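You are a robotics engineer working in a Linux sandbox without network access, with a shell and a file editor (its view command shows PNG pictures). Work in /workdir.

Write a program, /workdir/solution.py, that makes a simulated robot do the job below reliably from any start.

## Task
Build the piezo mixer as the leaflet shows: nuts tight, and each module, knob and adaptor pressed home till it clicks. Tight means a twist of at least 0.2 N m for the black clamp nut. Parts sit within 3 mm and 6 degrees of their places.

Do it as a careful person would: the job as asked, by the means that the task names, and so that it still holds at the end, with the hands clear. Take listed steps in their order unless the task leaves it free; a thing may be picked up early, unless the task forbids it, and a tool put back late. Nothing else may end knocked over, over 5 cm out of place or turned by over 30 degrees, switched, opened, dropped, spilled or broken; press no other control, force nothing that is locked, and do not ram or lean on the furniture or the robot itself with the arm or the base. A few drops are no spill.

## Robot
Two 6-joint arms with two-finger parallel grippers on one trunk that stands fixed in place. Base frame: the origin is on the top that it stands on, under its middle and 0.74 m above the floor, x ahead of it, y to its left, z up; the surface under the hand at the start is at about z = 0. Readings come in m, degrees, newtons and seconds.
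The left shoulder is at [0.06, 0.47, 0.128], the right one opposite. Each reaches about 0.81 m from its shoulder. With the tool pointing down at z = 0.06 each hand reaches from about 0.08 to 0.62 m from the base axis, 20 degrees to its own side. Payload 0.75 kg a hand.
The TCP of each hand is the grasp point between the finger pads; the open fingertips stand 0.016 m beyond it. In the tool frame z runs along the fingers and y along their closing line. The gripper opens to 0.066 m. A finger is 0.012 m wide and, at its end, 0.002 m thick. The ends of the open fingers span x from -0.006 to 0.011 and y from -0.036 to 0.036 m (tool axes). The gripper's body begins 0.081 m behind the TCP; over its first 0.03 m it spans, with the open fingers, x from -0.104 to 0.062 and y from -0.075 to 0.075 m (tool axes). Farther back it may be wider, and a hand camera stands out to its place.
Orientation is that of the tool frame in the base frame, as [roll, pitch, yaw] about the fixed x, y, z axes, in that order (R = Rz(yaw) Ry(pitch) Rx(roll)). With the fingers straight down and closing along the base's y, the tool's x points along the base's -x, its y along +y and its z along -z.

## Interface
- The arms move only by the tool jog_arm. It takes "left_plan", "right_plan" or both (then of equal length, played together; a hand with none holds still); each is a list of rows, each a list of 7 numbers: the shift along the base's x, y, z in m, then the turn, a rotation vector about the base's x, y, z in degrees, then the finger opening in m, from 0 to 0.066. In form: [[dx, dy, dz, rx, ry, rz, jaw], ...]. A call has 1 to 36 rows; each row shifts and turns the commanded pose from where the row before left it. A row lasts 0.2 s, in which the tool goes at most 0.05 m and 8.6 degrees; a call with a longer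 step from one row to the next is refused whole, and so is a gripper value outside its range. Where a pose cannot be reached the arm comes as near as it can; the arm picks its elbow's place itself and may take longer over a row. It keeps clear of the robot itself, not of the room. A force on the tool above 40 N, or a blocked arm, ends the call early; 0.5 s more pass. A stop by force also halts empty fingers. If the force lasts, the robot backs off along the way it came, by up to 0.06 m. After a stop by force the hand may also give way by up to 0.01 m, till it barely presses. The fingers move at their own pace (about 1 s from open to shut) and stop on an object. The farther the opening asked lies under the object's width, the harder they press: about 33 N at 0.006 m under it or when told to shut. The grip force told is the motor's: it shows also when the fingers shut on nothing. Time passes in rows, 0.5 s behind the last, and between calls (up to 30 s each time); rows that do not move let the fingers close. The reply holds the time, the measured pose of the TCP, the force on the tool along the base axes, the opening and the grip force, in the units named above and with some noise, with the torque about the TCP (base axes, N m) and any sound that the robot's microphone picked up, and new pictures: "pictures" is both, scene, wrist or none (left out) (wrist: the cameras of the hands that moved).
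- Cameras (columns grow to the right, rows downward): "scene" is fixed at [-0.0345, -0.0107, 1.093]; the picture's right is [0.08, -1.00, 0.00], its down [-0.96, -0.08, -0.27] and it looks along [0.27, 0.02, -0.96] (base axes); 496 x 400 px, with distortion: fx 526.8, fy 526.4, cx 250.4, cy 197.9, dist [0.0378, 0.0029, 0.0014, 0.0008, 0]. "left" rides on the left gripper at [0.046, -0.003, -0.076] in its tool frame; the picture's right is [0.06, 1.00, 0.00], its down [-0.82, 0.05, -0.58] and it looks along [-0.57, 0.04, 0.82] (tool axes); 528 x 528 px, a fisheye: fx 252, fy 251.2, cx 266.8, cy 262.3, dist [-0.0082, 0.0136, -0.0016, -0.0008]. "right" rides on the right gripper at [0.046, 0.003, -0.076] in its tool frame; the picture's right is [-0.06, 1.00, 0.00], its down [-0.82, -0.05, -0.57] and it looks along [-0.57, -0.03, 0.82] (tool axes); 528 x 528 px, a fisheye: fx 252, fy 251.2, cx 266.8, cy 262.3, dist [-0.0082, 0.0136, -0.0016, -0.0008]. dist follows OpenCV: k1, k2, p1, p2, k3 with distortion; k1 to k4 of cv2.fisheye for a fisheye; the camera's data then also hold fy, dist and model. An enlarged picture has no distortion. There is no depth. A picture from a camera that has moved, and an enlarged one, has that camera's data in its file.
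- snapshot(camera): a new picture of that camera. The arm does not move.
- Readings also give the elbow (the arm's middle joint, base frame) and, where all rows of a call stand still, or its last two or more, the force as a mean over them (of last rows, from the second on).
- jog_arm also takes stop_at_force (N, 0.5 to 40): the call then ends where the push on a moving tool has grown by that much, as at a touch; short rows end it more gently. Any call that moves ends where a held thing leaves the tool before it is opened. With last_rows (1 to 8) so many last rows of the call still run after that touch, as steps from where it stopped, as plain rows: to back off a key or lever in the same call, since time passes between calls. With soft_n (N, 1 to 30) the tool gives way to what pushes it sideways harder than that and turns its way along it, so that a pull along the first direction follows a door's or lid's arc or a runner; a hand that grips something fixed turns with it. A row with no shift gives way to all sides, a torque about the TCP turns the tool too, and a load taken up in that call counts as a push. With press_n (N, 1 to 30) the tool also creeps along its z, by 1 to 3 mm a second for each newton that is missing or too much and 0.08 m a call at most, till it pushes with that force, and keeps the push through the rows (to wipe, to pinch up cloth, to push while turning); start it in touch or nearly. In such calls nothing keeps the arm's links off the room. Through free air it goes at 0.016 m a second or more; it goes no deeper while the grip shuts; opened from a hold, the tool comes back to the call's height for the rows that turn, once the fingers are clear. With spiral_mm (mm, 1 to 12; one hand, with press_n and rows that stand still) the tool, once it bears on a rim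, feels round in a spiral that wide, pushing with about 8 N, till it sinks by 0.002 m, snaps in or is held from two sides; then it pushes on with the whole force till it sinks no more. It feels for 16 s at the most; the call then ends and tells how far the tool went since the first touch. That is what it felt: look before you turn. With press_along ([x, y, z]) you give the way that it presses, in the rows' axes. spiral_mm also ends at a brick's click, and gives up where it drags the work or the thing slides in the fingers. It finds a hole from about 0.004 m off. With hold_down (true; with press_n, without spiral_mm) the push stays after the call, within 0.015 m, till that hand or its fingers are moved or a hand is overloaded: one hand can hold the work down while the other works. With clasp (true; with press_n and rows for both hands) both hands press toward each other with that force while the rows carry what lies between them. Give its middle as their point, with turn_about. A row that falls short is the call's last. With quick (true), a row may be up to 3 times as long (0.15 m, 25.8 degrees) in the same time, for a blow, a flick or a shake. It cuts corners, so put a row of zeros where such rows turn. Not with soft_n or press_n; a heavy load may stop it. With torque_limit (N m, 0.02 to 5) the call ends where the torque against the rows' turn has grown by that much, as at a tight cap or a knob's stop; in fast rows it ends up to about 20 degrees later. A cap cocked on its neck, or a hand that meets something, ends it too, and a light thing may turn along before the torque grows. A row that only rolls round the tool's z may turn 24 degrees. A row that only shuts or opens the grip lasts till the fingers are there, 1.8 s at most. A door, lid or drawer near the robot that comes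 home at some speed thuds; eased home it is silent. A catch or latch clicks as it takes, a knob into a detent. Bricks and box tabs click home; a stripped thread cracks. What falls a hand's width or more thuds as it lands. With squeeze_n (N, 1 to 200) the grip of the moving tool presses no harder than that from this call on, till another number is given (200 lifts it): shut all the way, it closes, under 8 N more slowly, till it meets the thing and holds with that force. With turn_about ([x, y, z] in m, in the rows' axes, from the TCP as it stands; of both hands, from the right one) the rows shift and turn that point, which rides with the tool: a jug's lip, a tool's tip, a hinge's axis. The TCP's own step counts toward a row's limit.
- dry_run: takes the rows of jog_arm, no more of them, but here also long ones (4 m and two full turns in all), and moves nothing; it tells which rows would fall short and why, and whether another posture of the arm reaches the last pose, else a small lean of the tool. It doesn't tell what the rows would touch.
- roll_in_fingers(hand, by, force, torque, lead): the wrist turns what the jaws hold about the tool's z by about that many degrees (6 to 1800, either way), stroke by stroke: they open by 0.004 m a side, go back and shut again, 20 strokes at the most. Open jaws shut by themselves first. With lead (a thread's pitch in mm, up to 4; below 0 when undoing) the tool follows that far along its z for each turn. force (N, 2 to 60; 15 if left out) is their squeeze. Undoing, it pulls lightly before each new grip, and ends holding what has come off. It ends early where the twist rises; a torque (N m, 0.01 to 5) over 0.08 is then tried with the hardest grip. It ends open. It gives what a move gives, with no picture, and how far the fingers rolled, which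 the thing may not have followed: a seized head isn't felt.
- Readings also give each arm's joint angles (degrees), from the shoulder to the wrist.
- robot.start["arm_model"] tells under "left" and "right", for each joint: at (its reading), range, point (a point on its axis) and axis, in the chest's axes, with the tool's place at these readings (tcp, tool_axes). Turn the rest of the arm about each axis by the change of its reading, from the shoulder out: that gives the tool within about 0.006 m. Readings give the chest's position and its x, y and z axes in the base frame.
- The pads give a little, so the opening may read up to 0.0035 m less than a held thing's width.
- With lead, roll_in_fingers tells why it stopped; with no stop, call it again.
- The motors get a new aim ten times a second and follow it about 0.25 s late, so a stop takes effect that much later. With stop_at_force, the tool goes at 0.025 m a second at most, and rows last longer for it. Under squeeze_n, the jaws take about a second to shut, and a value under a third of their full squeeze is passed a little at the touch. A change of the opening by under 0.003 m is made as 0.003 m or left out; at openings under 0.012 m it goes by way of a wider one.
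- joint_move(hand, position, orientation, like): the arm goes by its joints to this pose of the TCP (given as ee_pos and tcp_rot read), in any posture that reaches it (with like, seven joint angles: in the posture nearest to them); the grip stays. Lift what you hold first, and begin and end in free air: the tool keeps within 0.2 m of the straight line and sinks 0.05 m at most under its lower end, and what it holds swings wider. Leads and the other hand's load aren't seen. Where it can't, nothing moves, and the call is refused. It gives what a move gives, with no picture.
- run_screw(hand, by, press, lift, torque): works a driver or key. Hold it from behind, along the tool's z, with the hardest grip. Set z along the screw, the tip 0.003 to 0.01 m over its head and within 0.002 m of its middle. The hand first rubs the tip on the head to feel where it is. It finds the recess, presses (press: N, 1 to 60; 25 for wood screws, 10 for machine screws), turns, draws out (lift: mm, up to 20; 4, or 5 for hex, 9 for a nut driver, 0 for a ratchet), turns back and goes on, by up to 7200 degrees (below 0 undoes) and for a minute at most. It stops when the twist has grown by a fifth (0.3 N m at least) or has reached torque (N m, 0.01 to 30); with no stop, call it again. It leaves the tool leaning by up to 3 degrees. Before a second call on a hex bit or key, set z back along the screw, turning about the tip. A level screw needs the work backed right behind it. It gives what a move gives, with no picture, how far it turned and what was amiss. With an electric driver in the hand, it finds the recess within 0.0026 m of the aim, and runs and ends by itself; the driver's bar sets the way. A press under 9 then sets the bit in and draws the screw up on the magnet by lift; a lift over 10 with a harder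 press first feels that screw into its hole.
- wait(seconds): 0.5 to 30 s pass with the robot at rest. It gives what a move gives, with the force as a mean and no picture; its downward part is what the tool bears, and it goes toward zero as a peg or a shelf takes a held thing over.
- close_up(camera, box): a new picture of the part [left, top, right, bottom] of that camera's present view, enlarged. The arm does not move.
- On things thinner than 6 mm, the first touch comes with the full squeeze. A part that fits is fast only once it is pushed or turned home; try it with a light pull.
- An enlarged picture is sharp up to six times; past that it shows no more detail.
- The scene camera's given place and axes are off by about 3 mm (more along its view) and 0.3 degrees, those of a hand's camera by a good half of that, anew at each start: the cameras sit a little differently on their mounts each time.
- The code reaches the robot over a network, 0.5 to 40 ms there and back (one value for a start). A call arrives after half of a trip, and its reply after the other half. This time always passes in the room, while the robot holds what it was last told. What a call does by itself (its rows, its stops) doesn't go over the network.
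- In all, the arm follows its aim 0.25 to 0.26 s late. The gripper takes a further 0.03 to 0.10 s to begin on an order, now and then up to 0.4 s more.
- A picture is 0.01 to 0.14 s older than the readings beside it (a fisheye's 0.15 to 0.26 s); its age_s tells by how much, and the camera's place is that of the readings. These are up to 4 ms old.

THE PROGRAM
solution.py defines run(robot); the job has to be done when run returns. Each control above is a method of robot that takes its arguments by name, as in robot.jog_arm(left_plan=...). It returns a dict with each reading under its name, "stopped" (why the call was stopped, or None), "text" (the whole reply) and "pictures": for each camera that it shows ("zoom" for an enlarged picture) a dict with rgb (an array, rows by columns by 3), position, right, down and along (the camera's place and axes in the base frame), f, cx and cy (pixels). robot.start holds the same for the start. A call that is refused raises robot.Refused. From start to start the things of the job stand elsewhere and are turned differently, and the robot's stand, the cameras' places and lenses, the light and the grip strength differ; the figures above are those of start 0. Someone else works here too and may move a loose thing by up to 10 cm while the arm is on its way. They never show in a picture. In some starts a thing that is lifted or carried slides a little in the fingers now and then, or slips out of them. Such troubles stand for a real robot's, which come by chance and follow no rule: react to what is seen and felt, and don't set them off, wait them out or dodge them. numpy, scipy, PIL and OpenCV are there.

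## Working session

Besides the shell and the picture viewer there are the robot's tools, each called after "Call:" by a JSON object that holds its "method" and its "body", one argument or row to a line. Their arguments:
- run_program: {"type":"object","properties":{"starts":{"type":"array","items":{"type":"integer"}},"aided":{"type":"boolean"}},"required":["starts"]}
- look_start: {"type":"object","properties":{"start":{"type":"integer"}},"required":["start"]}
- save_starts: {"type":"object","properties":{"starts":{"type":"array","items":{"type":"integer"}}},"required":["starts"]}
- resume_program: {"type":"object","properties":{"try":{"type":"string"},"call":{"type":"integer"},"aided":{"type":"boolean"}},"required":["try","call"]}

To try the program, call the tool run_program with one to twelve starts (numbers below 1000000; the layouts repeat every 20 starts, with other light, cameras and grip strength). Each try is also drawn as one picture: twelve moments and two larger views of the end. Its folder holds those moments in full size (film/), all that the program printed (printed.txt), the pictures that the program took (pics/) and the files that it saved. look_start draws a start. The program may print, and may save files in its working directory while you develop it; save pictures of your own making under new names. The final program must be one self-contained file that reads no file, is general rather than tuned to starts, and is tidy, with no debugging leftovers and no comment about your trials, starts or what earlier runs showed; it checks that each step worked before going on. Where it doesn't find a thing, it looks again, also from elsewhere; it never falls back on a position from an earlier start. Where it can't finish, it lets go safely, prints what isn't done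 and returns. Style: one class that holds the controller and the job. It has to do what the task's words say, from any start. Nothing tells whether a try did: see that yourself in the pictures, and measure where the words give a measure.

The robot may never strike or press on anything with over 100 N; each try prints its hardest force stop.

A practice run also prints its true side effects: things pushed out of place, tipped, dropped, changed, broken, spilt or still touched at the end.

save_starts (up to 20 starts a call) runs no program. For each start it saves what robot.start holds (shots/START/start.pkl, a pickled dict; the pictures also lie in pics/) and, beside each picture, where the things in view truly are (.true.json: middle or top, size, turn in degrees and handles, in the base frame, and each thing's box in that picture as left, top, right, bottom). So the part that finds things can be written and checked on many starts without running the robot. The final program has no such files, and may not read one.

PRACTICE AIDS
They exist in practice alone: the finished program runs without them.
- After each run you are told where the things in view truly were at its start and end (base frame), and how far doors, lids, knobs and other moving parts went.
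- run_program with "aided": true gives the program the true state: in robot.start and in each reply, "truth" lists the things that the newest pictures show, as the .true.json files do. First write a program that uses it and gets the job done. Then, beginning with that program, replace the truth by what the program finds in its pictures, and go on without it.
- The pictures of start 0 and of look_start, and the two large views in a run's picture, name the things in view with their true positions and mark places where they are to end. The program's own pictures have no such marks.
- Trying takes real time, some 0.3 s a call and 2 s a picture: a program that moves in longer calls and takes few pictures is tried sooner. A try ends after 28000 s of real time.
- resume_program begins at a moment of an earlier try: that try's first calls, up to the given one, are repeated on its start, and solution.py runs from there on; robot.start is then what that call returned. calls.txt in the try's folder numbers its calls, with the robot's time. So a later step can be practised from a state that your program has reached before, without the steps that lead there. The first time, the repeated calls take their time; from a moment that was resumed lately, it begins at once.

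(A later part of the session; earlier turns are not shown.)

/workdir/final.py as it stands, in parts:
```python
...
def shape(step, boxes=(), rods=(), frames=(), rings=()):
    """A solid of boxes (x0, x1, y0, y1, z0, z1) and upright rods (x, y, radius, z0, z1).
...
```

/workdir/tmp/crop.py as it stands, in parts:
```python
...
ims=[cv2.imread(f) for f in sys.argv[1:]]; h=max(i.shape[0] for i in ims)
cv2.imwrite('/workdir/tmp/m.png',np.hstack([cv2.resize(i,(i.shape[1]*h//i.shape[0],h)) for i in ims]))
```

Call:
{"method": "run_program", "body": {
  "starts": [300,301,302,303,304,305,306,307,308,309,310,311],
  "aided": false
}}

```text
start 300: the program ran to its end; ended at 2536 s after 1098 calls; force stops 0; side effects: none; picture: runs/043_start300/film.png
truly, at the start (base frame, m): locking bar middle [0.448, 0.01, 0.021], turned -90.0 degrees; red module middle [0.399, 0.361, 0.023], turned 120.0 degrees; yellow module middle [0.371, -0.155, 0.032], turned -94.0 degrees; green module middle [0.383, 0.23, 0.025], turned -92.0 degrees; blue module middle [0.376, -0.214, 0.025], turned -83.0 degrees; white module middle [0.496, 0.285, 0.019], turned 0.0 degrees; red gain knob middle [0.137, 0.221, 0.009], turned -92.0 degrees; yellow gain knob middle [0.209, 0.254, 0.018], turned 142.0 degrees; green gain knob middle [0.25, -0.299, 0.018], turned 130.0 degrees; blue gain knob middle [0.312, 0.194, 0.018], turned -51.0 degrees; white master knob middle [0.253, -0.378, 0.009], turned -55.0 degrees; gold jack adaptor middle [0.199, 0.076, 0.041], turned -88.0 degrees; gold jack adaptor middle [0.199, 0.032, 0.041], turned -89.0 degrees; gold jack adaptor middle [0.199, -0.012, 0.041], turned -91.0 degrees; gold jack adaptor middle [0.199, -0.056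, 0.041], turned -91.0 degrees; black clamp nut middle [0.532, -0.345, 0.007], turned 4.0 degrees
truly, at the end (base frame, m): locking bar middle [0.381, 0.008, 0.055], turned -91.0 degrees; red module middle [0.345, 0.081, 0.042], turned -91.0 degrees; yellow module middle [0.345, 0.045, 0.042], turned -91.0 degrees; green module middle [0.345, 0.009, 0.042], turned -90.0 degrees; blue module middle [0.344, -0.027, 0.042], turned -90.0 degrees; white module middle [0.344, -0.063, 0.042], turned -91.0 degrees; red gain knob middle [0.32, 0.082, 0.059], turned 31.0 degrees; yellow gain knob middle [0.319, 0.046, 0.059], turned 136.0 degrees; green gain knob middle [0.319, 0.01, 0.059], turned -148.0 degrees; blue gain knob middle [0.319, -0.026, 0.059], turned -26.0 degrees; white master knob middle [0.318, -0.062, 0.059], turned -70.0 degrees; gold jack adaptor middle [0.271, 0.082, 0.052], turned -73.0 degrees; gold jack adaptor middle [0.27, 0.046, 0.052], turned -79.0 degrees; gold jack adaptor middle [0.27, -0.026, 0.052], turned -84.0 degrees; gold jack adaptor middle [0.27, 0.01, 0.052], turned -83.0 degrees; black clamp nut middle [0.379, -0.097, 0.068], turned 34.0 degrees
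Trying again: the fingers did not close well on the clamp nut.
Trying again: the clamp nut is not where it had been.
The mixer is built.

start 301: the program ran to its end; ended at 2374 s after 1060 calls; force stops 0; side effects: none; picture: runs/043_start301/film.png
truly, at the start (base frame, m): locking bar middle [0.398, 0.01, 0.021], turned -90.0 degrees; red module middle [0.365, 0.334, 0.025], turned 104.0 degrees; yellow module middle [0.32, -0.155, 0.032], turned -94.0 degrees; green module middle [0.32, 0.245, 0.032], turned -88.0 degrees; blue module middle [0.321, -0.22, 0.032], turned -90.0 degrees; white module middle [0.342, 0.174, 0.025], turned -80.0 degrees; red gain knob middle [0.251, 0.202, 0.018], turned -157.0 degrees; yellow gain knob middle [0.265, 0.287, 0.018], turned 91.0 degrees; green gain knob middle [0.121, -0.194, 0.018], turned -93.0 degrees; blue gain knob middle [0.13, 0.275, 0.018], turned 21.0 degrees; white master knob middle [0.189, -0.202, 0.018], turned 99.0 degrees; gold jack adaptor middle [0.149, 0.076, 0.041], turned -88.0 degrees; gold jack adaptor middle [0.149, 0.032, 0.041], turned -89.0 degrees; gold jack adaptor middle [0.149, -0.012, 0.041], turned -91.0 degrees; gold jack adaptor middle [0.149, -0.056, 0.041], turned -91.0 degrees; black clamp nut middle [0.411, -0.274, 0.016], turned 110.0 degrees
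truly, at the end (base frame, m): locking bar middle [0.328, 0.011, 0.055], turned -89.0 degrees; red module middle [0.291, 0.084, 0.042], turned -89.0 degrees; yellow module middle [0.291, 0.048, 0.042], turned -89.0 degrees; green module middle [0.292, 0.012, 0.042], turned -89.0 degrees; blue module middle [0.292, -0.024, 0.042], turned -89.0 degrees; white module middle [0.293, -0.06, 0.042], turned -89.0 degrees; red gain knob middle [0.265, 0.083, 0.059], turned -122.0 degrees; yellow gain knob middle [0.266, 0.047, 0.059], turned 171.0 degrees; green gain knob middle [0.266, 0.011, 0.059], turned -147.0 degrees; blue gain knob middle [0.267, -0.025, 0.059], turned 7.0 degrees; white master knob middle [0.267, -0.061, 0.059], turned 57.0 degrees; gold jack adaptor middle [0.216, 0.083, 0.052], turned -81.0 degrees; gold jack adaptor middle [0.217, 0.047, 0.052], turned -85.0 degrees; gold jack adaptor middle [0.218, -0.025, 0.052], turned -78.0 degrees; gold jack adaptor middle [0.217, 0.011, 0.052], turned -77.0 degrees; black clamp nut middle [0.329, -0.094, 0.068], turned 98.0 degrees
Trying again: the module slipped out of the right hand.
Trying again: the fingers did not close well on the clamp nut.
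Trying again: the clamp nut is not where it had been.
The mixer is built.

start 302: the program ran to its end; ended at 2397 s after 1047 calls; force stops 0; side effects: none; picture: runs/043_start302/film.png
truly, at the start (base frame, m): locking bar middle [0.448, -0.04, 0.021], turned -90.0 degrees; red module middle [0.356, 0.331, 0.02], turned 72.0 degrees; yellow module middle [0.512, -0.373, 0.023], turned 9.0 degrees; green module middle [0.37, 0.195, 0.032], turned -88.0 degrees; blue module middle [0.42, -0.217, 0.025], turned 35.0 degrees; white module middle [0.463, 0.266, 0.025], turned 118.0 degrees; red gain knob middle [0.319, 0.119, 0.018], turned -34.0 degrees; yellow gain knob middle [0.192, 0.349, 0.009], turned -40.0 degrees; green gain knob middle [0.232, -0.366, 0.018], turned -14.0 degrees; blue gain knob middle [0.189, 0.204, 0.018], turned -179.0 degrees; white master knob middle [0.249, -0.326, 0.018], turned 81.0 degrees; gold jack adaptor middle [0.199, 0.026, 0.041], turned -88.0 degrees; gold jack adaptor middle [0.199, -0.018, 0.041], turned -89.0 degrees; gold jack adaptor middle [0.199, -0.062, 0.041], turned -91.0 degrees; gold jack adaptor middle [0.199, -0.106, 0.041], turned -91.0 degrees; black clamp nut middle [0.555, -0.305, 0.007], turned -86.0 degrees
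truly, at the end (base frame, m): locking bar middle [0.38, -0.039, 0.055], turned -90.0 degrees; red module middle [0.344, 0.033, 0.042], turned -90.0 degrees; yellow module middle [0.344, -0.003, 0.042], turned -90.0 degrees; green module middle [0.344, -0.039, 0.042], turned -89.0 degrees; blue module middle [0.345, -0.075, 0.042], turned -90.0 degrees; white module middle [0.345, -0.111, 0.042], turned -89.0 degrees; red gain knob middle [0.319, 0.033, 0.059], turned 7.0 degrees; yellow gain knob middle [0.319, -0.003, 0.059], turned -16.0 degrees; green gain knob middle [0.319, -0.04, 0.059], turned -42.0 degrees; blue gain knob middle [0.319, -0.075, 0.059], turned -22.0 degrees; white master knob middle [0.319, -0.112, 0.059], turned 38.0 degrees; gold jack adaptor middle [0.27, 0.032, 0.052], turned -78.0 degrees; gold jack adaptor middle [0.27, -0.004, 0.052], turned -85.0 degrees; gold jack adaptor middle [0.27, -0.04, 0.052], turned -97.0 degrees; gold jack adaptor middle [0.27, -0.076, 0.052], turned -97.0 degrees; black clamp nut middle [0.379, 0.067, 0.068], turned -9.0 degrees
Trying again: the knob is not where it had been.
The mixer is built.

start 303: the program ran to its end; ended at 2752 s after 1178 calls; force stops 0; side effects: none; picture: runs/043_start303/film.png
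truly, at the start (base frame, m): locking bar middle [0.498, -0.04, 0.021], turned -90.0 degrees; red module middle [0.461, 0.283, 0.025], turned 43.0 degrees; yellow module middle [0.421, -0.205, 0.032], turned -94.0 degrees; green module middle [0.42, 0.195, 0.032], turned -88.0 degrees; blue module middle [0.491, -0.313, 0.025], turned -67.0 degrees; white module middle [0.42, 0.13, 0.032], turned -86.0 degrees; red gain knob middle [0.298, 0.141, 0.018], turned 58.0 degrees; yellow gain knob middle [0.161, 0.232, 0.009], turned -79.0 degrees; green gain knob middle [0.26, -0.438, 0.009], turned 114.0 degrees; blue gain knob middle [0.274, 0.259, 0.018], turned 125.0 degrees; white master knob middle [0.257, -0.308, 0.018], turned 118.0 degrees; gold jack adaptor middle [0.249, 0.026, 0.041], turned -88.0 degrees; gold jack adaptor middle [0.249, -0.018, 0.041], turned -89.0 degrees; gold jack adaptor middle [0.249, -0.062, 0.041], turned -91.0 degrees; gold jack adaptor middle [0.249, -0.106, 0.041], turned -91.0 degrees; black clamp nut middle [0.51, -0.217, 0.016], turned -16.0 degrees
truly, at the end (base frame, m): locking bar middle [0.429, -0.039, 0.055], turned -90.0 degrees; red module middle [0.393, 0.033, 0.042], turned -90.0 degrees; yellow module middle [0.393, -0.003, 0.042], turned -90.0 degrees; green module middle [0.393, -0.039, 0.042], turned -89.0 degrees; blue module middle [0.393, -0.075, 0.042], turned -90.0 degrees; white module middle [0.394, -0.111, 0.042], turned -90.0 degrees; red gain knob middle [0.368, 0.032, 0.059], turned 68.0 degrees; yellow gain knob middle [0.368, -0.003, 0.059], turned -107.0 degrees; green gain knob middle [0.368, -0.04, 0.059], turned 125.0 degrees; blue gain knob middle [0.368, -0.076, 0.059], turned 137.0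 degrees; white master knob middle [0.368, -0.112, 0.059], turned 169.0 degrees; gold jack adaptor middle [0.318, 0.032, 0.052], turned -92.0 degrees; gold jack adaptor middle [0.318, -0.004, 0.052], turned -111.0 degrees; gold jack adaptor middle [0.319, -0.04, 0.052], turned -81.0 degrees; gold jack adaptor middle [0.319, -0.076, 0.052], turned -91.0 degrees; black clamp nut middle [0.428, 0.067, 0.068], turned 177.0 degrees
The mixer is built.

start 304: the program ran to its end; ended at 2503 s after 1105 calls; force stops 1, the hardest at 44 N; side effects: none; picture: runs/043_start304/film.png
truly, at the start (base frame, m): locking bar middle [0.448, -0.04, 0.021], turned -90.0 degrees; red module middle [0.426, 0.324, 0.016], turned 80.0 degrees; yellow module middle [0.371, -0.205, 0.032], turned -94.0 degrees; green module middle [0.37, 0.195, 0.032], turned -88.0 degrees; blue module middle [0.371, -0.27, 0.032], turned -90.0 degrees; white module middle [0.37, 0.13, 0.032], turned -86.0 degrees; red gain knob middle [0.255, 0.357, 0.009], turned 178.0 degrees; yellow gain knob middle [0.31, 0.324, 0.009], turned -54.0 degrees; green gain knob middle [0.192, -0.232, 0.018], turned -42.0 degrees; blue gain knob middle [0.221, 0.262, 0.018], turned 10.0 degrees; white master knob middle [0.335, -0.313, 0.018], turned 120.0 degrees; gold jack adaptor middle [0.199, 0.026, 0.041], turned -88.0 degrees; gold jack adaptor middle [0.199, -0.018, 0.041], turned -89.0 degrees; gold jack adaptor middle [0.199, -0.062, 0.041], turned -91.0 degrees; gold jack adaptor middle [0.199, -0.106, 0.041], turned -91.0 degrees; black clamp nut middle [0.427, -0.344, 0.016], turned 59.0 degrees
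truly, at the end (base frame, m): locking bar middle [0.379, -0.041, 0.055], turned -91.0 degrees; red module middle [0.344, 0.031, 0.042], turned -90.0 degrees; yellow module middle [0.344, -0.005, 0.042], turned -91.0 degrees; green module middle [0.344, -0.041, 0.042], turned -91.0 degrees; blue module middle [0.343, -0.077, 0.042], turned -91.0 degrees; white module middle [0.343, -0.113, 0.042], turned -91.0 degrees; red gain knob middle [0.319, 0.031, 0.059], turned 163.0 degrees; yellow gain knob middle [0.319, -0.005, 0.059], turned -35.0 degrees; green gain knob middle [0.318, -0.041, 0.059], turned -62.0 degrees; blue gain knob middle [0.318, -0.077, 0.059], turned 169.0 degrees; white master knob middle [0.317, -0.113, 0.059], turned 124.0 degrees; gold jack adaptor middle [0.27, 0.032, 0.052], turned -87.0 degrees; gold jack adaptor middle [0.269, -0.004, 0.052], turned -91.0 degrees; gold jack adaptor middle [0.269, -0.04, 0.052], turned -100.0 degrees; gold jack adaptor middle [0.269, -0.076, 0.052], turned -104.0 degrees; black clamp nut middle [0.38, 0.065, 0.068], turned 179.0 degrees
Trying again: the knob is not where it had been.
Trying again: the left hand stopped: stopped in row 4 (left hand): the force on the tool passed its limit at 44 N (the readings are from after the stop); the commanded pose is now the measured one.
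Trying again: the knob is not quite home.
Trying again: the knob is not where it had been.
The mixer is built.

start 305: the program ran to its end; ended at 2570 s after 1113 calls; force stops 0; side effects: none; picture: runs/043_start305/film.png
truly, at the start (base frame, m): locking bar middle [0.448, -0.04, 0.021], turned -90.0 degrees; red module middle [0.379, 0.239, 0.025], turned 12.0 degrees; yellow module middle [0.407, -0.237, 0.025], turned 161.0 degrees; green module middle [0.485, 0.223, 0.023], turned -32.0 degrees; blue module middle [0.448, -0.407, 0.021], turned -147.0 degrees; white module middle [0.367, 0.144, 0.025], turned -73.0 degrees; red gain knob middle [0.187, 0.284, 0.018], turned -80.0 degrees; yellow gain knob middle [0.293, 0.195, 0.018], turned 92.0 degrees; green gain knob middle [0.191, -0.29, 0.018], turned -150.0 degrees; blue gain knob middle [0.223, 0.356, 0.009], turned 110.0 degrees; white master knob middle [0.225, -0.247, 0.018], turned -31.0 degrees; gold jack adaptor middle [0.199, 0.026, 0.041], turned -88.0 degrees; gold jack adaptor middle [0.199, -0.018, 0.041], turned -89.0 degrees; gold jack adaptor middle [0.199, -0.062, 0.041], turned -91.0 degrees; gold jack adaptor middle [0.199, -0.106, 0.041], turned -91.0 degrees; black clamp nut middle [0.484, -0.289, 0.009], turned -47.0 degrees
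truly, at the end (base frame, m): locking bar middle [0.378, -0.037, 0.055], turned -89.0 degrees; red module middle [0.342, 0.034, 0.042], turned -89.0 degrees; yellow module middle [0.342, -0.002, 0.042], turned -89.0 degrees; green module middle [0.343, -0.038, 0.042], turned -89.0 degrees; blue module middle [0.343, -0.074, 0.042], turned -89.0 degrees; white module middle [0.344, -0.11, 0.042], turned -89.0 degrees; red gain knob middle [0.316, 0.033, 0.059], turned -82.0 degrees; yellow gain knob middle [0.317, -0.003, 0.059], turned 69.0 degrees; green gain knob middle [0.317, -0.039, 0.059], turned -160.0 degrees; blue gain knob middle [0.318, -0.075, 0.059], turned 97.0 degrees; white master knob middle [0.319, -0.111, 0.059], turned -20.0 degrees; gold jack adaptor middle [0.267, 0.032, 0.052], turned -96.0 degrees; gold jack adaptor middle [0.268, -0.004, 0.052], turned -97.0 degrees; gold jack adaptor middle [0.269, -0.076, 0.052], turned -103.0 degrees; gold jack adaptor middle [0.268, -0.04, 0.052], turned -99.0 degrees; black clamp nut middle [0.376, 0.068, 0.068], turned 156.0 degrees
Trying again: the knob is not where it had been.
The mixer is built.

start 306: the program ran to its end; ended at 2299 s after 1017 calls; force stops 0; side effects: none; picture: runs/043_start306/film.png
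truly, at the start (base frame, m): locking bar middle [0.498, 0.01, 0.021], turned -90.0 degrees; red module middle [0.491, 0.307, 0.025], turned -91.0 degrees; yellow module middle [0.434, -0.225, 0.025], turned 171.0 degrees; green module middle [0.443, 0.387, 0.016], turned -58.0 degrees; blue module middle [0.541, -0.316, 0.023], turned 55.0 degrees; white module middle [0.42, 0.18, 0.032], turned -86.0 degrees; red gain knob middle [0.217, 0.22, 0.018], turned 61.0 degrees; yellow gain knob middle [0.25, 0.341, 0.018], turned -91.0 degrees; green gain knob middle [0.4, -0.378, 0.009], turned 14.0 degrees; blue gain knob middle [0.3, 0.256, 0.018], turned 29.0 degrees; white master knob middle [0.275, -0.226, 0.018], turned -79.0 degrees; gold jack adaptor middle [0.249, 0.076, 0.041], turned -88.0 degrees; gold jack adaptor middle [0.249, 0.032, 0.041], turned -89.0 degrees; gold jack adaptor middle [0.249, -0.012, 0.041], turned -91.0 degrees; gold jack adaptor middle [0.249, -0.056, 0.041], turned -91.0 degrees; black clamp nut middle [0.444, -0.34, 0.009], turned -75.0 degrees
truly, at the end (base frame, m): locking bar middle [0.43, 0.011, 0.055], turned -89.0 degrees; red module middle [0.394, 0.083, 0.042], turned -89.0 degrees; yellow module middle [0.394, 0.047, 0.042], turned -89.0 degrees; green module middle [0.394, 0.011, 0.042], turned -90.0 degrees; blue module middle [0.395, -0.025, 0.042], turned -89.0 degrees; white module middle [0.395, -0.061, 0.042], turned -89.0 degrees; red gain knob middle [0.368, 0.083, 0.059], turned 154.0 degrees; yellow gain knob middle [0.368, 0.047, 0.059], turned -134.0 degrees; green gain knob middle [0.369, 0.011, 0.059], turned -156.0 degrees; blue gain knob middle [0.369, -0.025, 0.059], turned 34.0 degrees; white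 master knob middle [0.37, -0.061, 0.059], turned -134.0 degrees; gold jack adaptor middle [0.319, 0.082, 0.052], turned -66.0 degrees; gold jack adaptor middle [0.319, 0.046, 0.052], turned -70.0 degrees; gold jack adaptor middle [0.32, 0.01, 0.052], turned -74.0 degrees; gold jack adaptor middle [0.32, -0.026, 0.052], turned -90.0 degrees; black clamp nut middle [0.429, 0.118, 0.068], turned -86.0 degrees
The mixer is built.

start 307: the program ran to its end; ended at 2416 s after 1051 calls; force stops 0; side effects: none; picture: runs/043_start307/film.png
truly, at the start (base frame, m): locking bar middle [0.498, 0.01, 0.021], turned -90.0 degrees; red module middle [0.47, 0.401, 0.016], turned 98.0 degrees; yellow module middle [0.42, -0.155, 0.032], turned -94.0 degrees; green module middle [0.523, 0.271, 0.025], turned -103.0 degrees; blue module middle [0.421, -0.22, 0.032], turned -90.0 degrees; white module middle [0.42, 0.18, 0.032], turned -86.0 degrees; red gain knob middle [0.058, 0.112, 0.009], turned -84.0 degrees; yellow gain knob middle [0.256, 0.217, 0.018], turned 136.0 degrees; green gain knob middle [0.328, -0.145, 0.018], turned -71.0 degrees; blue gain knob middle [0.307, 0.385, 0.009], turned -22.0 degrees; white master knob middle [0.404, -0.411, 0.009], turned -154.0 degrees; gold jack adaptor middle [0.249, 0.076, 0.041], turned -88.0 degrees; gold jack adaptor middle [0.249, 0.032, 0.041], turned -89.0 degrees; gold jack adaptor middle [0.249, -0.012, 0.041], turned -91.0 degrees; gold jack adaptor middle [0.249, -0.056, 0.041], turned -91.0 degrees; black clamp nut middle [0.468, -0.339, 0.011], turned -82.0 degrees
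truly, at the end (base frame, m): locking bar middle [0.427, 0.011, 0.055], turned -89.0 degrees; red module middle [0.392, 0.083, 0.042], turned -89.0 degrees; yellow module middle [0.392, 0.047, 0.042], turned -89.0 degrees; green module middle [0.392, 0.011, 0.042], turned -90.0 degrees; blue module middle [0.393, -0.025, 0.042], turned -89.0 degrees; white module middle [0.393, -0.061, 0.042], turned -89.0 degrees; red gain knob middle [0.366, 0.083, 0.059], turned -48.0 degrees; yellow gain knob middle [0.367, 0.047, 0.059], turned -180.0 degrees; green gain knob middle [0.367, 0.011, 0.059], turned -179.0 degrees; blue gain knob middle [0.367, -0.026, 0.059], turned -48.0 degrees; white master knob middle [0.368, -0.061, 0.059], turned -150.0 degrees; gold jack adaptor middle [0.317, 0.082, 0.052], turned -86.0 degrees; gold jack adaptor middle [0.317, 0.046, 0.052], turned -82.0 degrees; gold jack adaptor middle [0.318, -0.026, 0.052], turned -98.0 degrees; gold jack adaptor middle [0.318, 0.01, 0.052], turned -101.0 degrees; black clamp nut middle [0.427, 0.117, 0.068], turned 114.0 degrees
Trying again: the module slipped out of the left hand.
Trying again: the module slipped out of the left hand.
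Trying again: the module is not quite home.
Trying again: the fingers did not close well on the module.
The mixer is built.

start 308: the program ran to its end; ended at 2717 s after 1175 calls; force stops 1, the hardest at 42 N; side effects: none; picture: runs/043_start308/film.png
truly, at the start (base frame, m): locking bar middle [0.448, -0.04, 0.021], turned -90.0 degrees; red module middle [0.359, 0.357, 0.016], turned 116.0 degrees; yellow module middle [0.401, -0.252, 0.025], turned -145.0 degrees; green module middle [0.396, 0.189, 0.025], turned -79.0 degrees; blue module middle [0.441, -0.413, 0.021], turned -169.0 degrees; white module middle [0.449, 0.263, 0.025], turned -67.0 degrees; red gain knob middle [0.278, 0.314, 0.009], turned 175.0 degrees; yellow gain knob middle [0.1, 0.245, 0.009], turned -44.0 degrees; green gain knob middle [0.258, -0.224, 0.018], turned 74.0 degrees; blue gain knob middle [0.205, 0.166, 0.018], turned 160.0 degrees; white master knob middle [0.195, -0.23, 0.018], turned 85.0 degrees; gold jack adaptor middle [0.199, 0.026, 0.041], turned -88.0 degrees; gold jack adaptor middle [0.199, -0.018, 0.041], turned -89.0 degrees; gold jack adaptor middle [0.199, -0.062, 0.041], turned -91.0 degrees; gold jack adaptor middle [0.199, -0.106, 0.041], turned -91.0 degrees; black clamp nut middle [0.357, -0.389, 0.009], turned -152.0 degrees
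truly, at the end (base frame, m): locking bar middle [0.378, -0.044, 0.055], turned -92.0 degrees; red module middle [0.345, 0.029, 0.042], turned -92.0 degrees; yellow module middle [0.343, -0.007, 0.042], turned -92.0 degrees; green module middle [0.342, -0.043, 0.042], turned -92.0 degrees; blue module middle [0.341, -0.079, 0.042], turned -92.0 degrees; white module middle [0.339, -0.115, 0.042], turned -92.0 degrees; red gain knob middle [0.319, 0.029, 0.059], turned 123.0 degrees; yellow gain knob middle [0.318, -0.006, 0.059], turned -29.0 degrees; green gain knob middle [0.316, -0.042, 0.059], turned 57.0 degrees; blue gain knob middle [0.315, -0.078, 0.059], turned -49.0 degrees; white master knob middle [0.314, -0.114, 0.059], turned 77.0 degrees; gold jack adaptor middle [0.27, 0.031, 0.052], turned -74.0 degrees; gold jack adaptor middle [0.269, -0.004, 0.052], turned -86.0 degrees; gold jack adaptor middle [0.267, -0.04, 0.052], turned -97.0 degrees; gold jack adaptor middle [0.266, -0.076, 0.052], turned -91.0 degrees; black clamp nut middle [0.381, 0.061, 0.068], turned 143.0 degrees
Trying again: the left hand stopped: stopped in row 6 (left hand): the force on the tool passed its limit at 42 N (the readings are from after the stop); the commanded pose is now the measured one.
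Trying again: the knob is not quite home.
The mixer is built.

start 309: the program ran to its end; ended at 2325 s after 1018 calls; force stops 0; side effects: none; picture: runs/043_start309/film.png
truly, at the start (base frame, m): locking bar middle [0.448, -0.04, 0.021], turned -90.0 degrees; red module middle [0.37, 0.26, 0.032], turned -86.0 degrees; yellow module middle [0.414, -0.243, 0.025], turned -3.0 degrees; green module middle [0.37, 0.195, 0.032], turned -88.0 degrees; blue module middle [0.377, -0.416, 0.016], turned 42.0 degrees; white module middle [0.413, 0.331, 0.016], turned -74.0 degrees; red gain knob middle [0.206, 0.174, 0.018], turned -174.0 degrees; yellow gain knob middle [0.33, 0.118, 0.018], turned -134.0 degrees; green gain knob middle [0.26, -0.422, 0.009], turned -134.0 degrees; blue gain knob middle [0.207, 0.356, 0.009], turned 169.0 degrees; white master knob middle [0.232, -0.269, 0.018], turned -166.0 degrees; gold jack adaptor middle [0.199, 0.026, 0.041], turned -88.0 degrees; gold jack adaptor middle [0.199, -0.018, 0.041], turned -89.0 degrees; gold jack adaptor middle [0.199, -0.062, 0.041], turned -91.0 degrees; gold jack adaptor middle [0.199, -0.106, 0.041], turned -91.0 degrees; black clamp nut middle [0.359, -0.216, 0.016], turned 42.0 degrees
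truly, at the end (base frame, m): locking bar middle [0.381, -0.041, 0.055], turned -91.0 degrees; red module middle [0.345, 0.031, 0.042], turned -91.0 degrees; yellow module middle [0.345, -0.005, 0.042], turned -91.0 degrees; green module middle [0.344, -0.041, 0.042], turned -91.0 degrees; blue module middle [0.344, -0.077, 0.042], turned -91.0 degrees; white module middle [0.343, -0.113, 0.042], turned -91.0 degrees; red gain knob middle [0.32, 0.032, 0.059], turned -126.0 degrees; yellow gain knob middle [0.319, -0.004, 0.059], turned -117.0 degrees; green gain knob middle [0.319, -0.04, 0.059], turned -169.0 degrees; blue gain knob middle [0.318, -0.076, 0.059], turned -48.0 degrees; white master knob middle [0.318, -0.112, 0.059], turned 150.0 degrees; gold jack adaptor middle [0.27, 0.032, 0.052], turned -75.0 degrees; gold jack adaptor middle [0.27, -0.004, 0.052], turned -100.0 degrees; gold jack adaptor middle [0.269, -0.076, 0.052], turned -111.0 degrees; gold jack adaptor middle [0.27, -0.04, 0.052], turned -108.0 degrees; black clamp nut middle [0.378, -0.147, 0.068], turned -41.0 degrees
Trying again: the module is not where it had been.
The mixer is built.

start 310: the program ran to its end; ended at 2105 s after 933 calls; force stops 0; side effects: none; picture: runs/043_start310/film.png
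truly, at the start (base frame, m): locking bar middle [0.398, 0.01, 0.021], turned -90.0 degrees; red module middle [0.312, 0.323, 0.025], turned -143.0 degrees; yellow module middle [0.32, -0.155, 0.032], turned -94.0 degrees; green module middle [0.32, 0.245, 0.032], turned -88.0 degrees; blue module middle [0.322, -0.291, 0.025], turned -13.0 degrees; white module middle [0.32, 0.18, 0.032], turned -86.0 degrees; red gain knob middle [0.148, 0.214, 0.018], turned 74.0 degrees; yellow gain knob middle [0.201, 0.229, 0.018], turned -77.0 degrees; green gain knob middle [0.186, -0.374, 0.009], turned 71.0 degrees; blue gain knob middle [0.05, 0.225, 0.009], turned 110.0 degrees; white master knob middle [0.234, -0.27, 0.018], turned -114.0 degrees; gold jack adaptor middle [0.149, 0.076, 0.041], turned -88.0 degrees; gold jack adaptor middle [0.149, 0.032, 0.041], turned -89.0 degrees; gold jack adaptor middle [0.149, -0.012, 0.041], turned -91.0 degrees; gold jack adaptor middle [0.149, -0.056, 0.041], turned -91.0 degrees; black clamp nut middle [0.408, -0.325, 0.016], turned 78.0 degrees
truly, at the end (base frame, m): locking bar middle [0.328, 0.008, 0.055], turned -91.0 degrees; red module middle [0.294, 0.081, 0.042], turned -91.0 degrees; yellow module middle [0.293, 0.045, 0.042], turned -91.0 degrees; green module middle [0.293, 0.009, 0.042], turned -91.0 degrees; blue module middle [0.292, -0.027, 0.042], turned -91.0 degrees; white module middle [0.292, -0.063, 0.042], turned -90.0 degrees; red gain knob middle [0.268, 0.081, 0.059], turned 89.0 degrees; yellow gain knob middle [0.268, 0.045, 0.059], turned -84.0 degrees; green gain knob middle [0.267, 0.009, 0.059], turned -3.0 degrees; blue gain knob middle [0.267, -0.027, 0.059], turned 154.0 degrees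; white master knob middle [0.266, -0.063, 0.059], turned -155.0 degrees; gold jack adaptor middle [0.219, 0.082, 0.052], turned -85.0 degrees; gold jack adaptor middle [0.219, 0.046, 0.052], turned -83.0 degrees; gold jack adaptor middle [0.218, -0.026, 0.052], turned -81.0 degrees; gold jack adaptor middle [0.218, 0.01, 0.052], turned -95.0 degrees; black clamp nut middle [0.327, -0.098, 0.068], turned -14.0 degrees
The mixer is built.

start 311: the program ran to its end; ended at 2344 s after 1021 calls; force stops 0; side effects: none; picture: runs/043_start311/film.png
truly, at the start (base frame, m): locking bar middle [0.448, -0.04, 0.021], turned -90.0 degrees; red module middle [0.381, 0.323, 0.022], turned 37.0 degrees; yellow module middle [0.371, -0.205, 0.032], turned -94.0 degrees; green module middle [0.37, 0.195, 0.032], turned -88.0 degrees; blue module middle [0.415, -0.417, 0.016], turned 38.0 degrees; white module middle [0.37, 0.13, 0.032], turned -86.0 degrees; red gain knob middle [0.206, 0.261, 0.018], turned -23.0 degrees; yellow gain knob middle [0.312, 0.295, 0.018], turned 138.0 degrees; green gain knob middle [0.181, -0.247, 0.018], turned 26.0 degrees; blue gain knob middle [0.174, 0.192, 0.018], turned -18.0 degrees; white master knob middle [0.277, -0.321, 0.018], turned 31.0 degrees; gold jack adaptor middle [0.199, 0.026, 0.041], turned -88.0 degrees; gold jack adaptor middle [0.199, -0.018, 0.041], turned -89.0 degrees; gold jack adaptor middle [0.199, -0.062, 0.041], turned -91.0 degrees; gold jack adaptor middle [0.199, -0.106, 0.041], turned -91.0 degrees; black clamp nut middle [0.5, -0.322, 0.007], turned 127.0 degrees
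truly, at the end (base frame, m): locking bar middle [0.38, -0.04, 0.055], turned -90.0 degrees; red module middle [0.345, 0.032, 0.042], turned -90.0 degrees; yellow module middle [0.345, -0.004, 0.042], turned -90.0 degrees; green module middle [0.345, -0.04, 0.042], turned -90.0 degrees; blue module middle [0.345, -0.076, 0.042], turned -90.0 degrees; white module middle [0.345, -0.112, 0.042], turned -90.0 degrees; red gain knob middle [0.319, 0.032, 0.059], turned 10.0 degrees; yellow gain knob middle [0.319, -0.004, 0.059], turned 113.0 degrees; green gain knob middle [0.319, -0.04, 0.059], turned 36.0 degrees; blue gain knob middle [0.319, -0.076, 0.059], turned 161.0 degrees; white master knob middle [0.319, -0.112, 0.059], turned 4.0 degrees; gold jack adaptor middle [0.27, 0.032, 0.052], turned -75.0 degrees; gold jack adaptor middle [0.27, -0.004, 0.052], turned -77.0 degrees; gold jack adaptor middle [0.27, -0.076, 0.052], turned -112.0 degrees; gold jack adaptor middle [0.27, -0.04, 0.052], turned -97.0 degrees; black clamp nut middle [0.38, -0.146, 0.068], turned 153.0 degrees
Trying again: the clamp nut is not where it had been.
The mixer is built.
```

```bash
cd /workdir && ls runs/043_start300 runs/043_start300/film | head -40 && cat m.py
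```

```text
runs/043_start300:
calls.txt
film
film.png
pics
printed.txt
solution.py

runs/043_start300/film:
00_0s.png
01_73s.png
02_128s.png
03_217s.png
04_359s.png
05_580s.png
06_889s.png
07_1102s.png
08_1361s.png
09_1675s.png
10_2067s.png
11_2536s.png
import sys,glob; sys.path.insert(0,'/workdir')
from dbg import *
d=sorted(glob.glob('/workdir/runs/'+sys.argv[1]+'*'))[-1]
f=[x for a in (sys.argv[2] if len(sys.argv)>2 else 'v*').split(',') for x in sorted(glob.glob(d+'/'+a+'.jpg')+glob.glob(d+'/'+a+'.png'))]
sl=eval('np.s_['+sys.argv[3]+']') if len(sys.argv)>3 else slice(None)
f=f[sl][:20]; n=min(len(f),4 if len(f)<=12 else 5)
mont([cv2.imread(x)[...,::-1] for x in f],n=n,scale=float(sys.argv[4]) if len(sys.argv)>4 else min(1,3/n))
print([x.split('/')[-1] for x in f])
```

View /workdir/runs/043_start304/film.png

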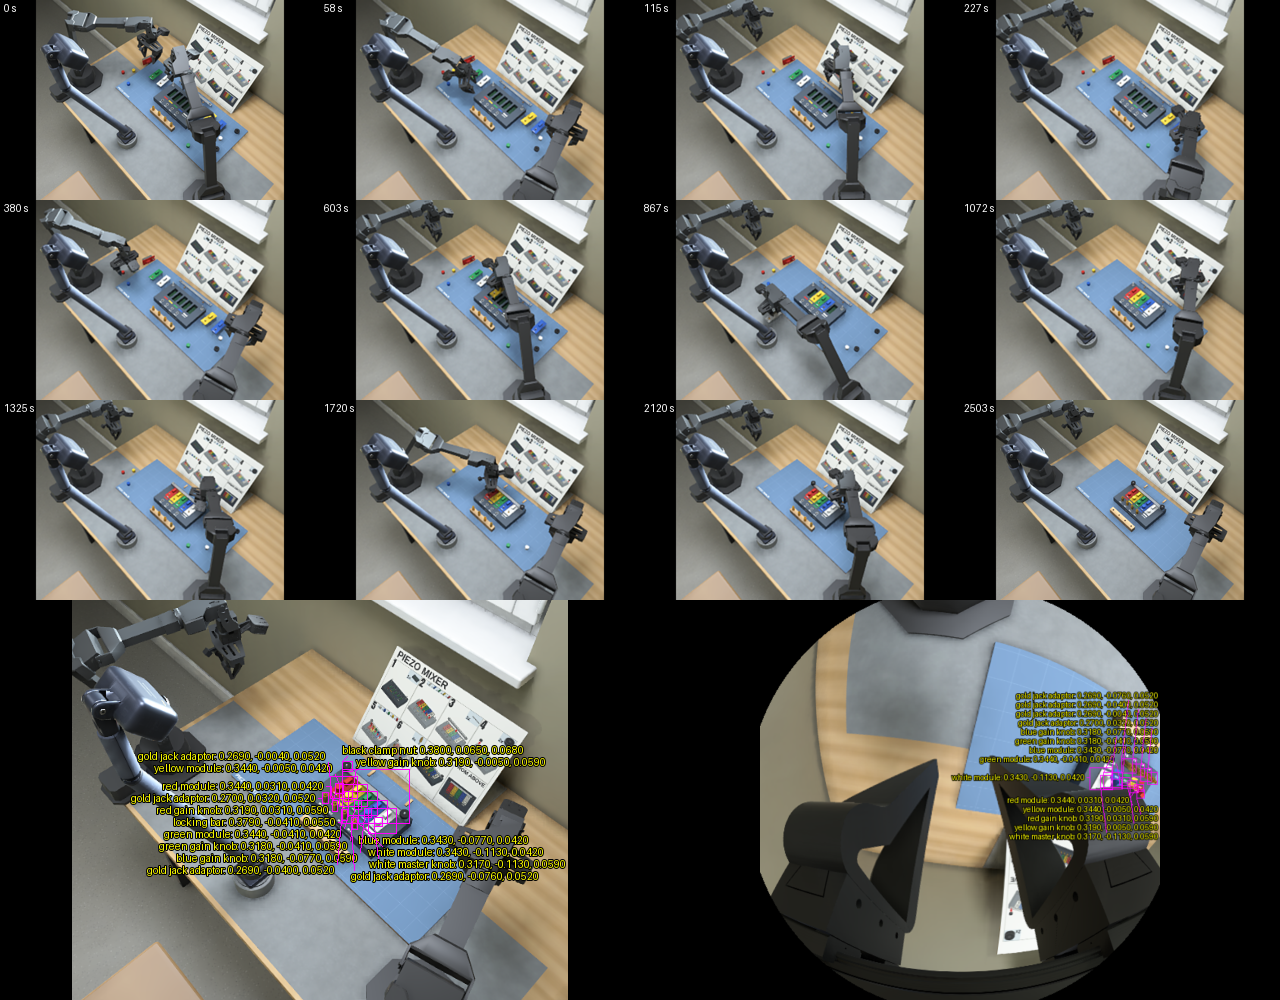

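```bash
cd /workdir && cat > tmp/endm.py <<'E'
import sys,glob,cv2,numpy as np
ims=[]
for d in sorted(glob.glob('/workdir/runs/'+sys.argv[1]+'_*')):
    f=sorted(glob.glob(d+'/film/*.png'))[-1]
    im=cv2.imread(f); h,w=im.shape[:2]
    # locate the console by its saturated red/yellow/green cluster
    hsv=cv2.cvtColor(im,cv2.COLOR_BGR2HSV)
    m=((hsv[...,1]>170)&(hsv[...,2]>90)&((hsv[...,0]<8)|((hsv[...,0]>22)&(hsv[...,0]<80)))).astype(np.float32)
    m=cv2.GaussianBlur(m,(0,0),12); y,x=np.unravel_index(m.argmax(),m.shape)
    r=70; x=int(np.clip(x,r,w-r)); y=int(np.clip(y+8,r,h-r))
    c=cv2.resize(im[y-r:y+r,x-r:x+r],(350,350),interpolation=cv2.INTER_CUBIC)
    cv2.putText(c,d.split('start')[-1],(4,18),0,0.6,(0,255,255),2); ims.append(c)
while len(ims)%4: ims.append(np.zeros_like(ims[0]))
cv2.imwrite('/workdir/tmp/m.png',np.vstack([np.hstack(ims[i:i+4]) for i in range(0,len(ims),4)]))
print(im.shape)
E
python tmp/endm.py 043; ls runs/043_start304/pics | tail -5; head -3 runs/043_start304/calls.txt | cut -c1-300
```

```text
(400, 640, 3)
991_zoom.png
994_zoom.json
994_zoom.png
995_zoom.json
995_zoom.png
1 7.8 s jog_arm
2 12.9 s jog_arm
3 17.9 s jog_arm
```

View /workdir/tmp/m.png

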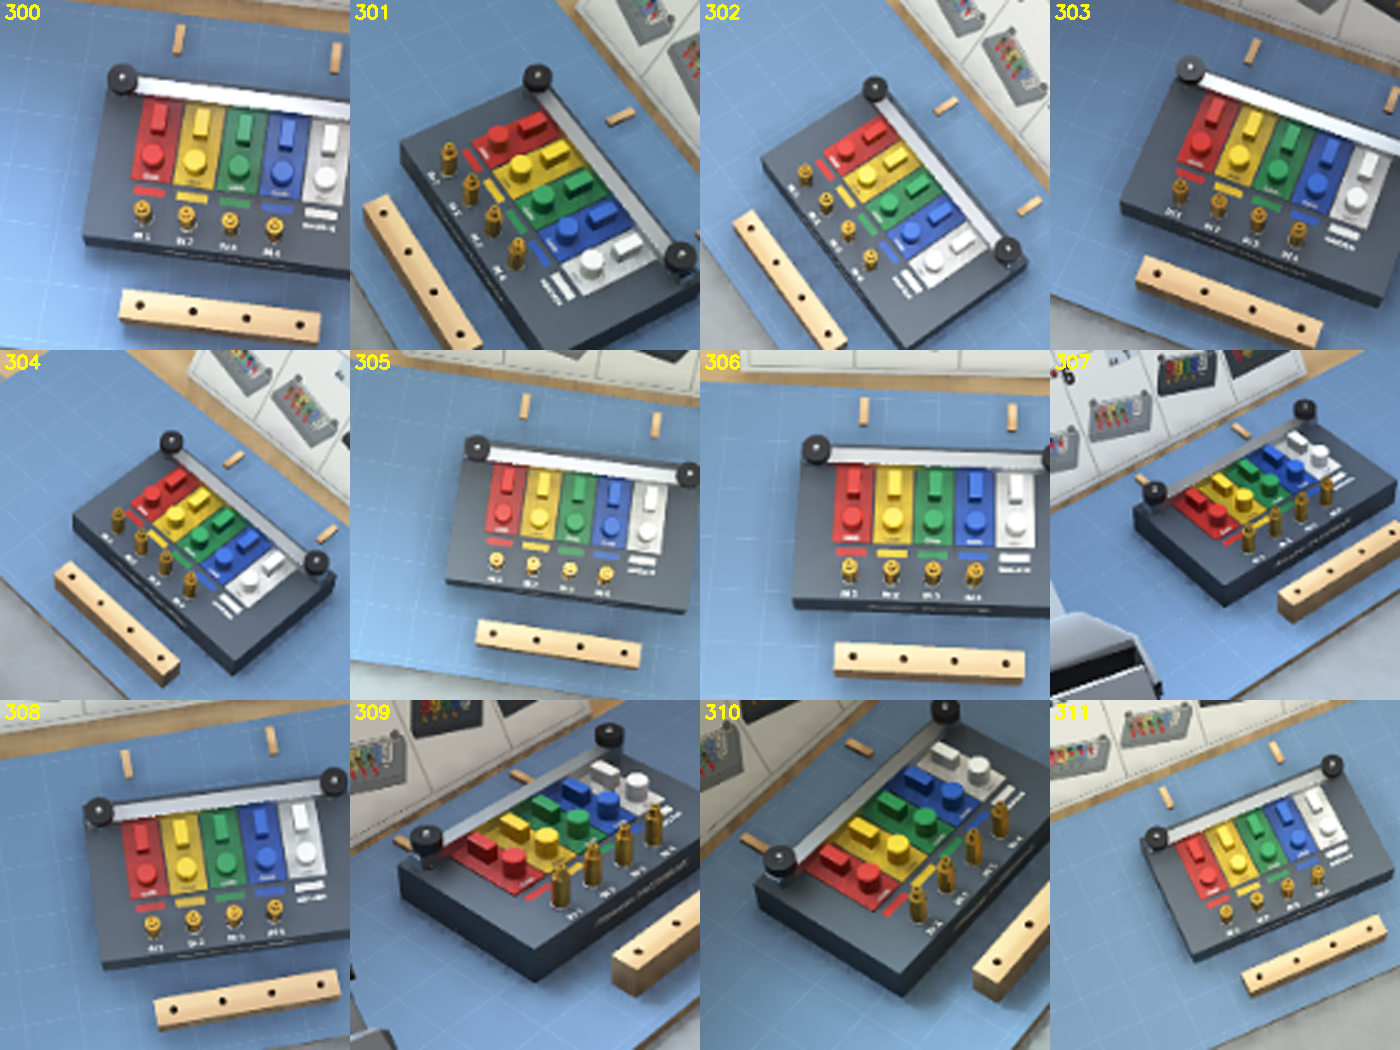

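```bash
cd /workdir && python - <<'E'
import cv2,glob,numpy as np
ims=[cv2.imread(sorted(glob.glob(f'runs/043_start{s}/film/*.png'))[-1]) for s in (300,303)]
cv2.imwrite('tmp/m.png',np.hstack(ims))
E
grep -h -i "twist" runs/039_start22[01]/log.txt | head -40; grep -n "twist" src/job.py | head
```

```text
[614] twist 0.29 F [1.6 2.6 3.7] gap 24.8
[615] twist 0.23 F [-2.3 -0.5  0.2] gap 24.8
[616] twist 0.22 F [-2.5  0.1  0.1] gap 24.4
[617] twist 0.37 F [-1.8 -0.6  0.2] gap 24.4
[741] twist 0.25 F [ 1.7 -1.   0.8] gap 24.4
[742] twist 0.3 F [ 0.9 -2.2  0.9] gap 24.1
[743] twist 0.38 F [ 1.2 -2.2  0.1] gap 24.1
[497] twist 0.23 F [-1.3 -2.6  0.6] gap 24.4
[498] twist 0.37 F [-1.  -1.6  0.6] gap 24.2
[620] twist 0.24 F [-1.9  2.2  0.9] gap 24.2
[621] twist 0.37 F [-2.6  2.2 -0.4] gap 24.2
261:    def twists(self, arm, part):
262:        """Turn a nut on by small steps while the grip lasts, and give the twist that it withstands at each."""
266:                self.log('twist', None, arm.twist, arm)
267:                yield arm.twist
278:            for twist in self.twists(arm, part) if stopped else ():
279:                hardest, firm = sorted([*hardest, twist])[1:], firm or twist > 0.2
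287:                self.log('stroke', None, stopped, round(arm.meant[5]), arm.twist, arm)
```

View /workdir/tmp/m.png

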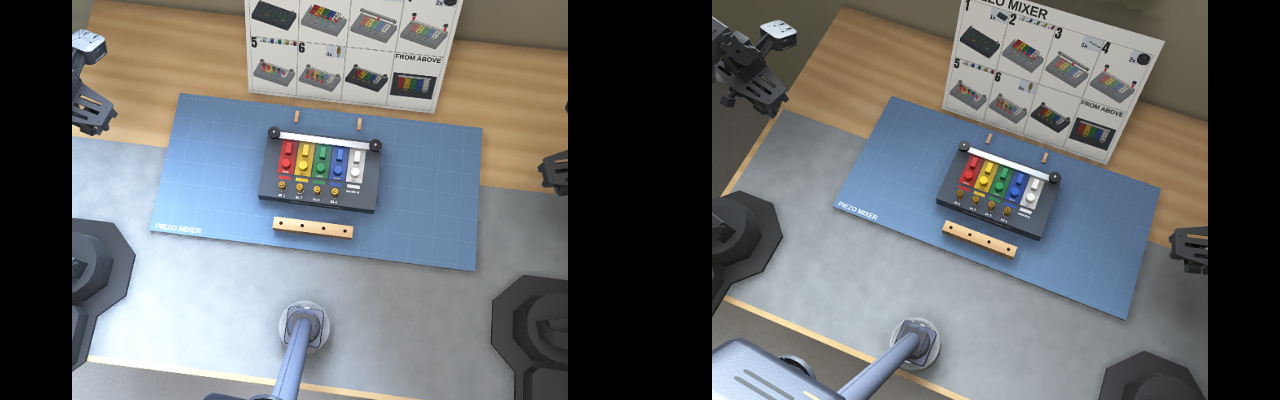

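```bash
cd /workdir && for d in runs/039_start*; do echo -n "${d##*start}: "; grep -h -E "\] (twist|stroke)" $d/log.txt | awk '{ if ($2=="twist") printf "%s ", $3; else printf "[%s %s] ", substr($3,1,1), $5 }'; echo; done
```

```text
220: [F 0.04] [F 0.0] [F 0.03] [F 0.02] [F 0.04] [F 0.01] [T -0.18] 0.29 0.23 0.22 0.37 [F 0.07] [F 0.03] [F 0.04] [F 0.02] [F 0.03] [F 0.05] [T -0.18] 0.25 0.3 0.38 
221: [F 0.0] [F -0.01] [F -0.01] [F 0.05] [F 0.07] [F 0.0] [T -0.21] 0.23 0.37 [F 0.05] [F 0.01] [F 0.06] [F 0.04] [F 0.05] [F 0.03] [T -0.17] 0.24 0.37 
223: [F 0.05] [F 0.04] [F 0.06] [F 0.05] [F -0.03] [F 0.03] [T -0.1] 0.23 0.28 0.35 [F 0.05] [F 0.07] [F 0.01] [F 0.01] [F 0.04] [F 0.01] [T -0.25] 0.4 0.48 
224: [F 0.09] [F 0.05] [F 0.04] [F 0.01] [F 0.07] [F 0.05] [T -0.25] 0.39 0.42 [F 0.05] [F 0.0] [F 0.07] [F 0.02] [F 0.05] [F 0.02] [T -0.21] 0.44 0.33 
228: [F 0.03] [F 0.02] [F 0.0] [F 0.02] [F 0.03] [F 0.07] [T -0.12] 0.28 0.27 0.11 0.33 [F 0.03] [F 0.0] [F 0.04] [F 0.04] [F 0.08] [F 0.02] [T -0.17] 0.28 0.29 
229: [F 0.03] [F 0.07] [F 0.01] [F 0.03] [F 0.02] [F 0.05] [T -0.18] 0.29 0.07 0.34 [F 0.04] [F 0.04] [F 0.05] [F 0.04] [F 0.05] [F 0.02] [T -0.17] 0.29 0.41 
230: [F 0.04] [F 0.05] [F 0.08] [F 0.03] [F 0.07] [F 0.03] [T -0.2] 0.38 0.26 [F 0.04] [F -0.01] [F 0.05] [F 0.04] [F 0.03] [F 0.02] [T -0.27] 0.43 0.45 
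232: [F 0.03] [F 0.02] [F 0.01] [F 0.04] [F 0.02] [F 0.03] [T -0.19] 0.1 0.3 0.41 [T -0.22] 0.25 0.11 0.29 0.35 [F 0.01] [F 0.03] [F 0.05] [F 0.04] [F 0.03] [F 0.06] [T -0.24] 0.41 0.25 
234: [F 0.07] [F 0.07] [F 0.03] [F 0.03] [F 0.04] [F 0.03] [T -0.2] 0.16 0.33 0.4 [F 0.01] [F 0.03] [F 0.04] [F 0.03] [F 0.03] [F 0.0] [T -0.17] 0.27 0.21 0.4 
236: [F 0.05] [F 0.04] [F 0.0] [F 0.05] [F 0.02] [F 0.02] [T -0.15] 0.23 0.16 0.34 0.43 [F 0.05] [F 0.05] [F 0.04] [F 0.01] [F 0.04] [F 0.04] [T -0.18] 0.27 0.32 0.4 
237: [F 0.03] [F 0.05] [F 0.0] [F 0.05] [F 0.02] [F 0.02] [T -0.09] 0.23 0.25 0.34 [F 0.03] [F 0.02] [F 0.04] [F 0.03] [F 0.01] [F 0.03] [T -0.19] 0.27 0.27 0.14 0.35 
238: [F 0.06] [F 0.0] [F 0.05] [F 0.05] [F 0.09] [F 0.05] [T -0.12] 0.2 0.38 0.39 [F 0.03] [F 0.03] [F 0.06] [F 0.03] [F 0.05] [F 0.02] [T -0.16] 0.3 0.2 0.23 
```

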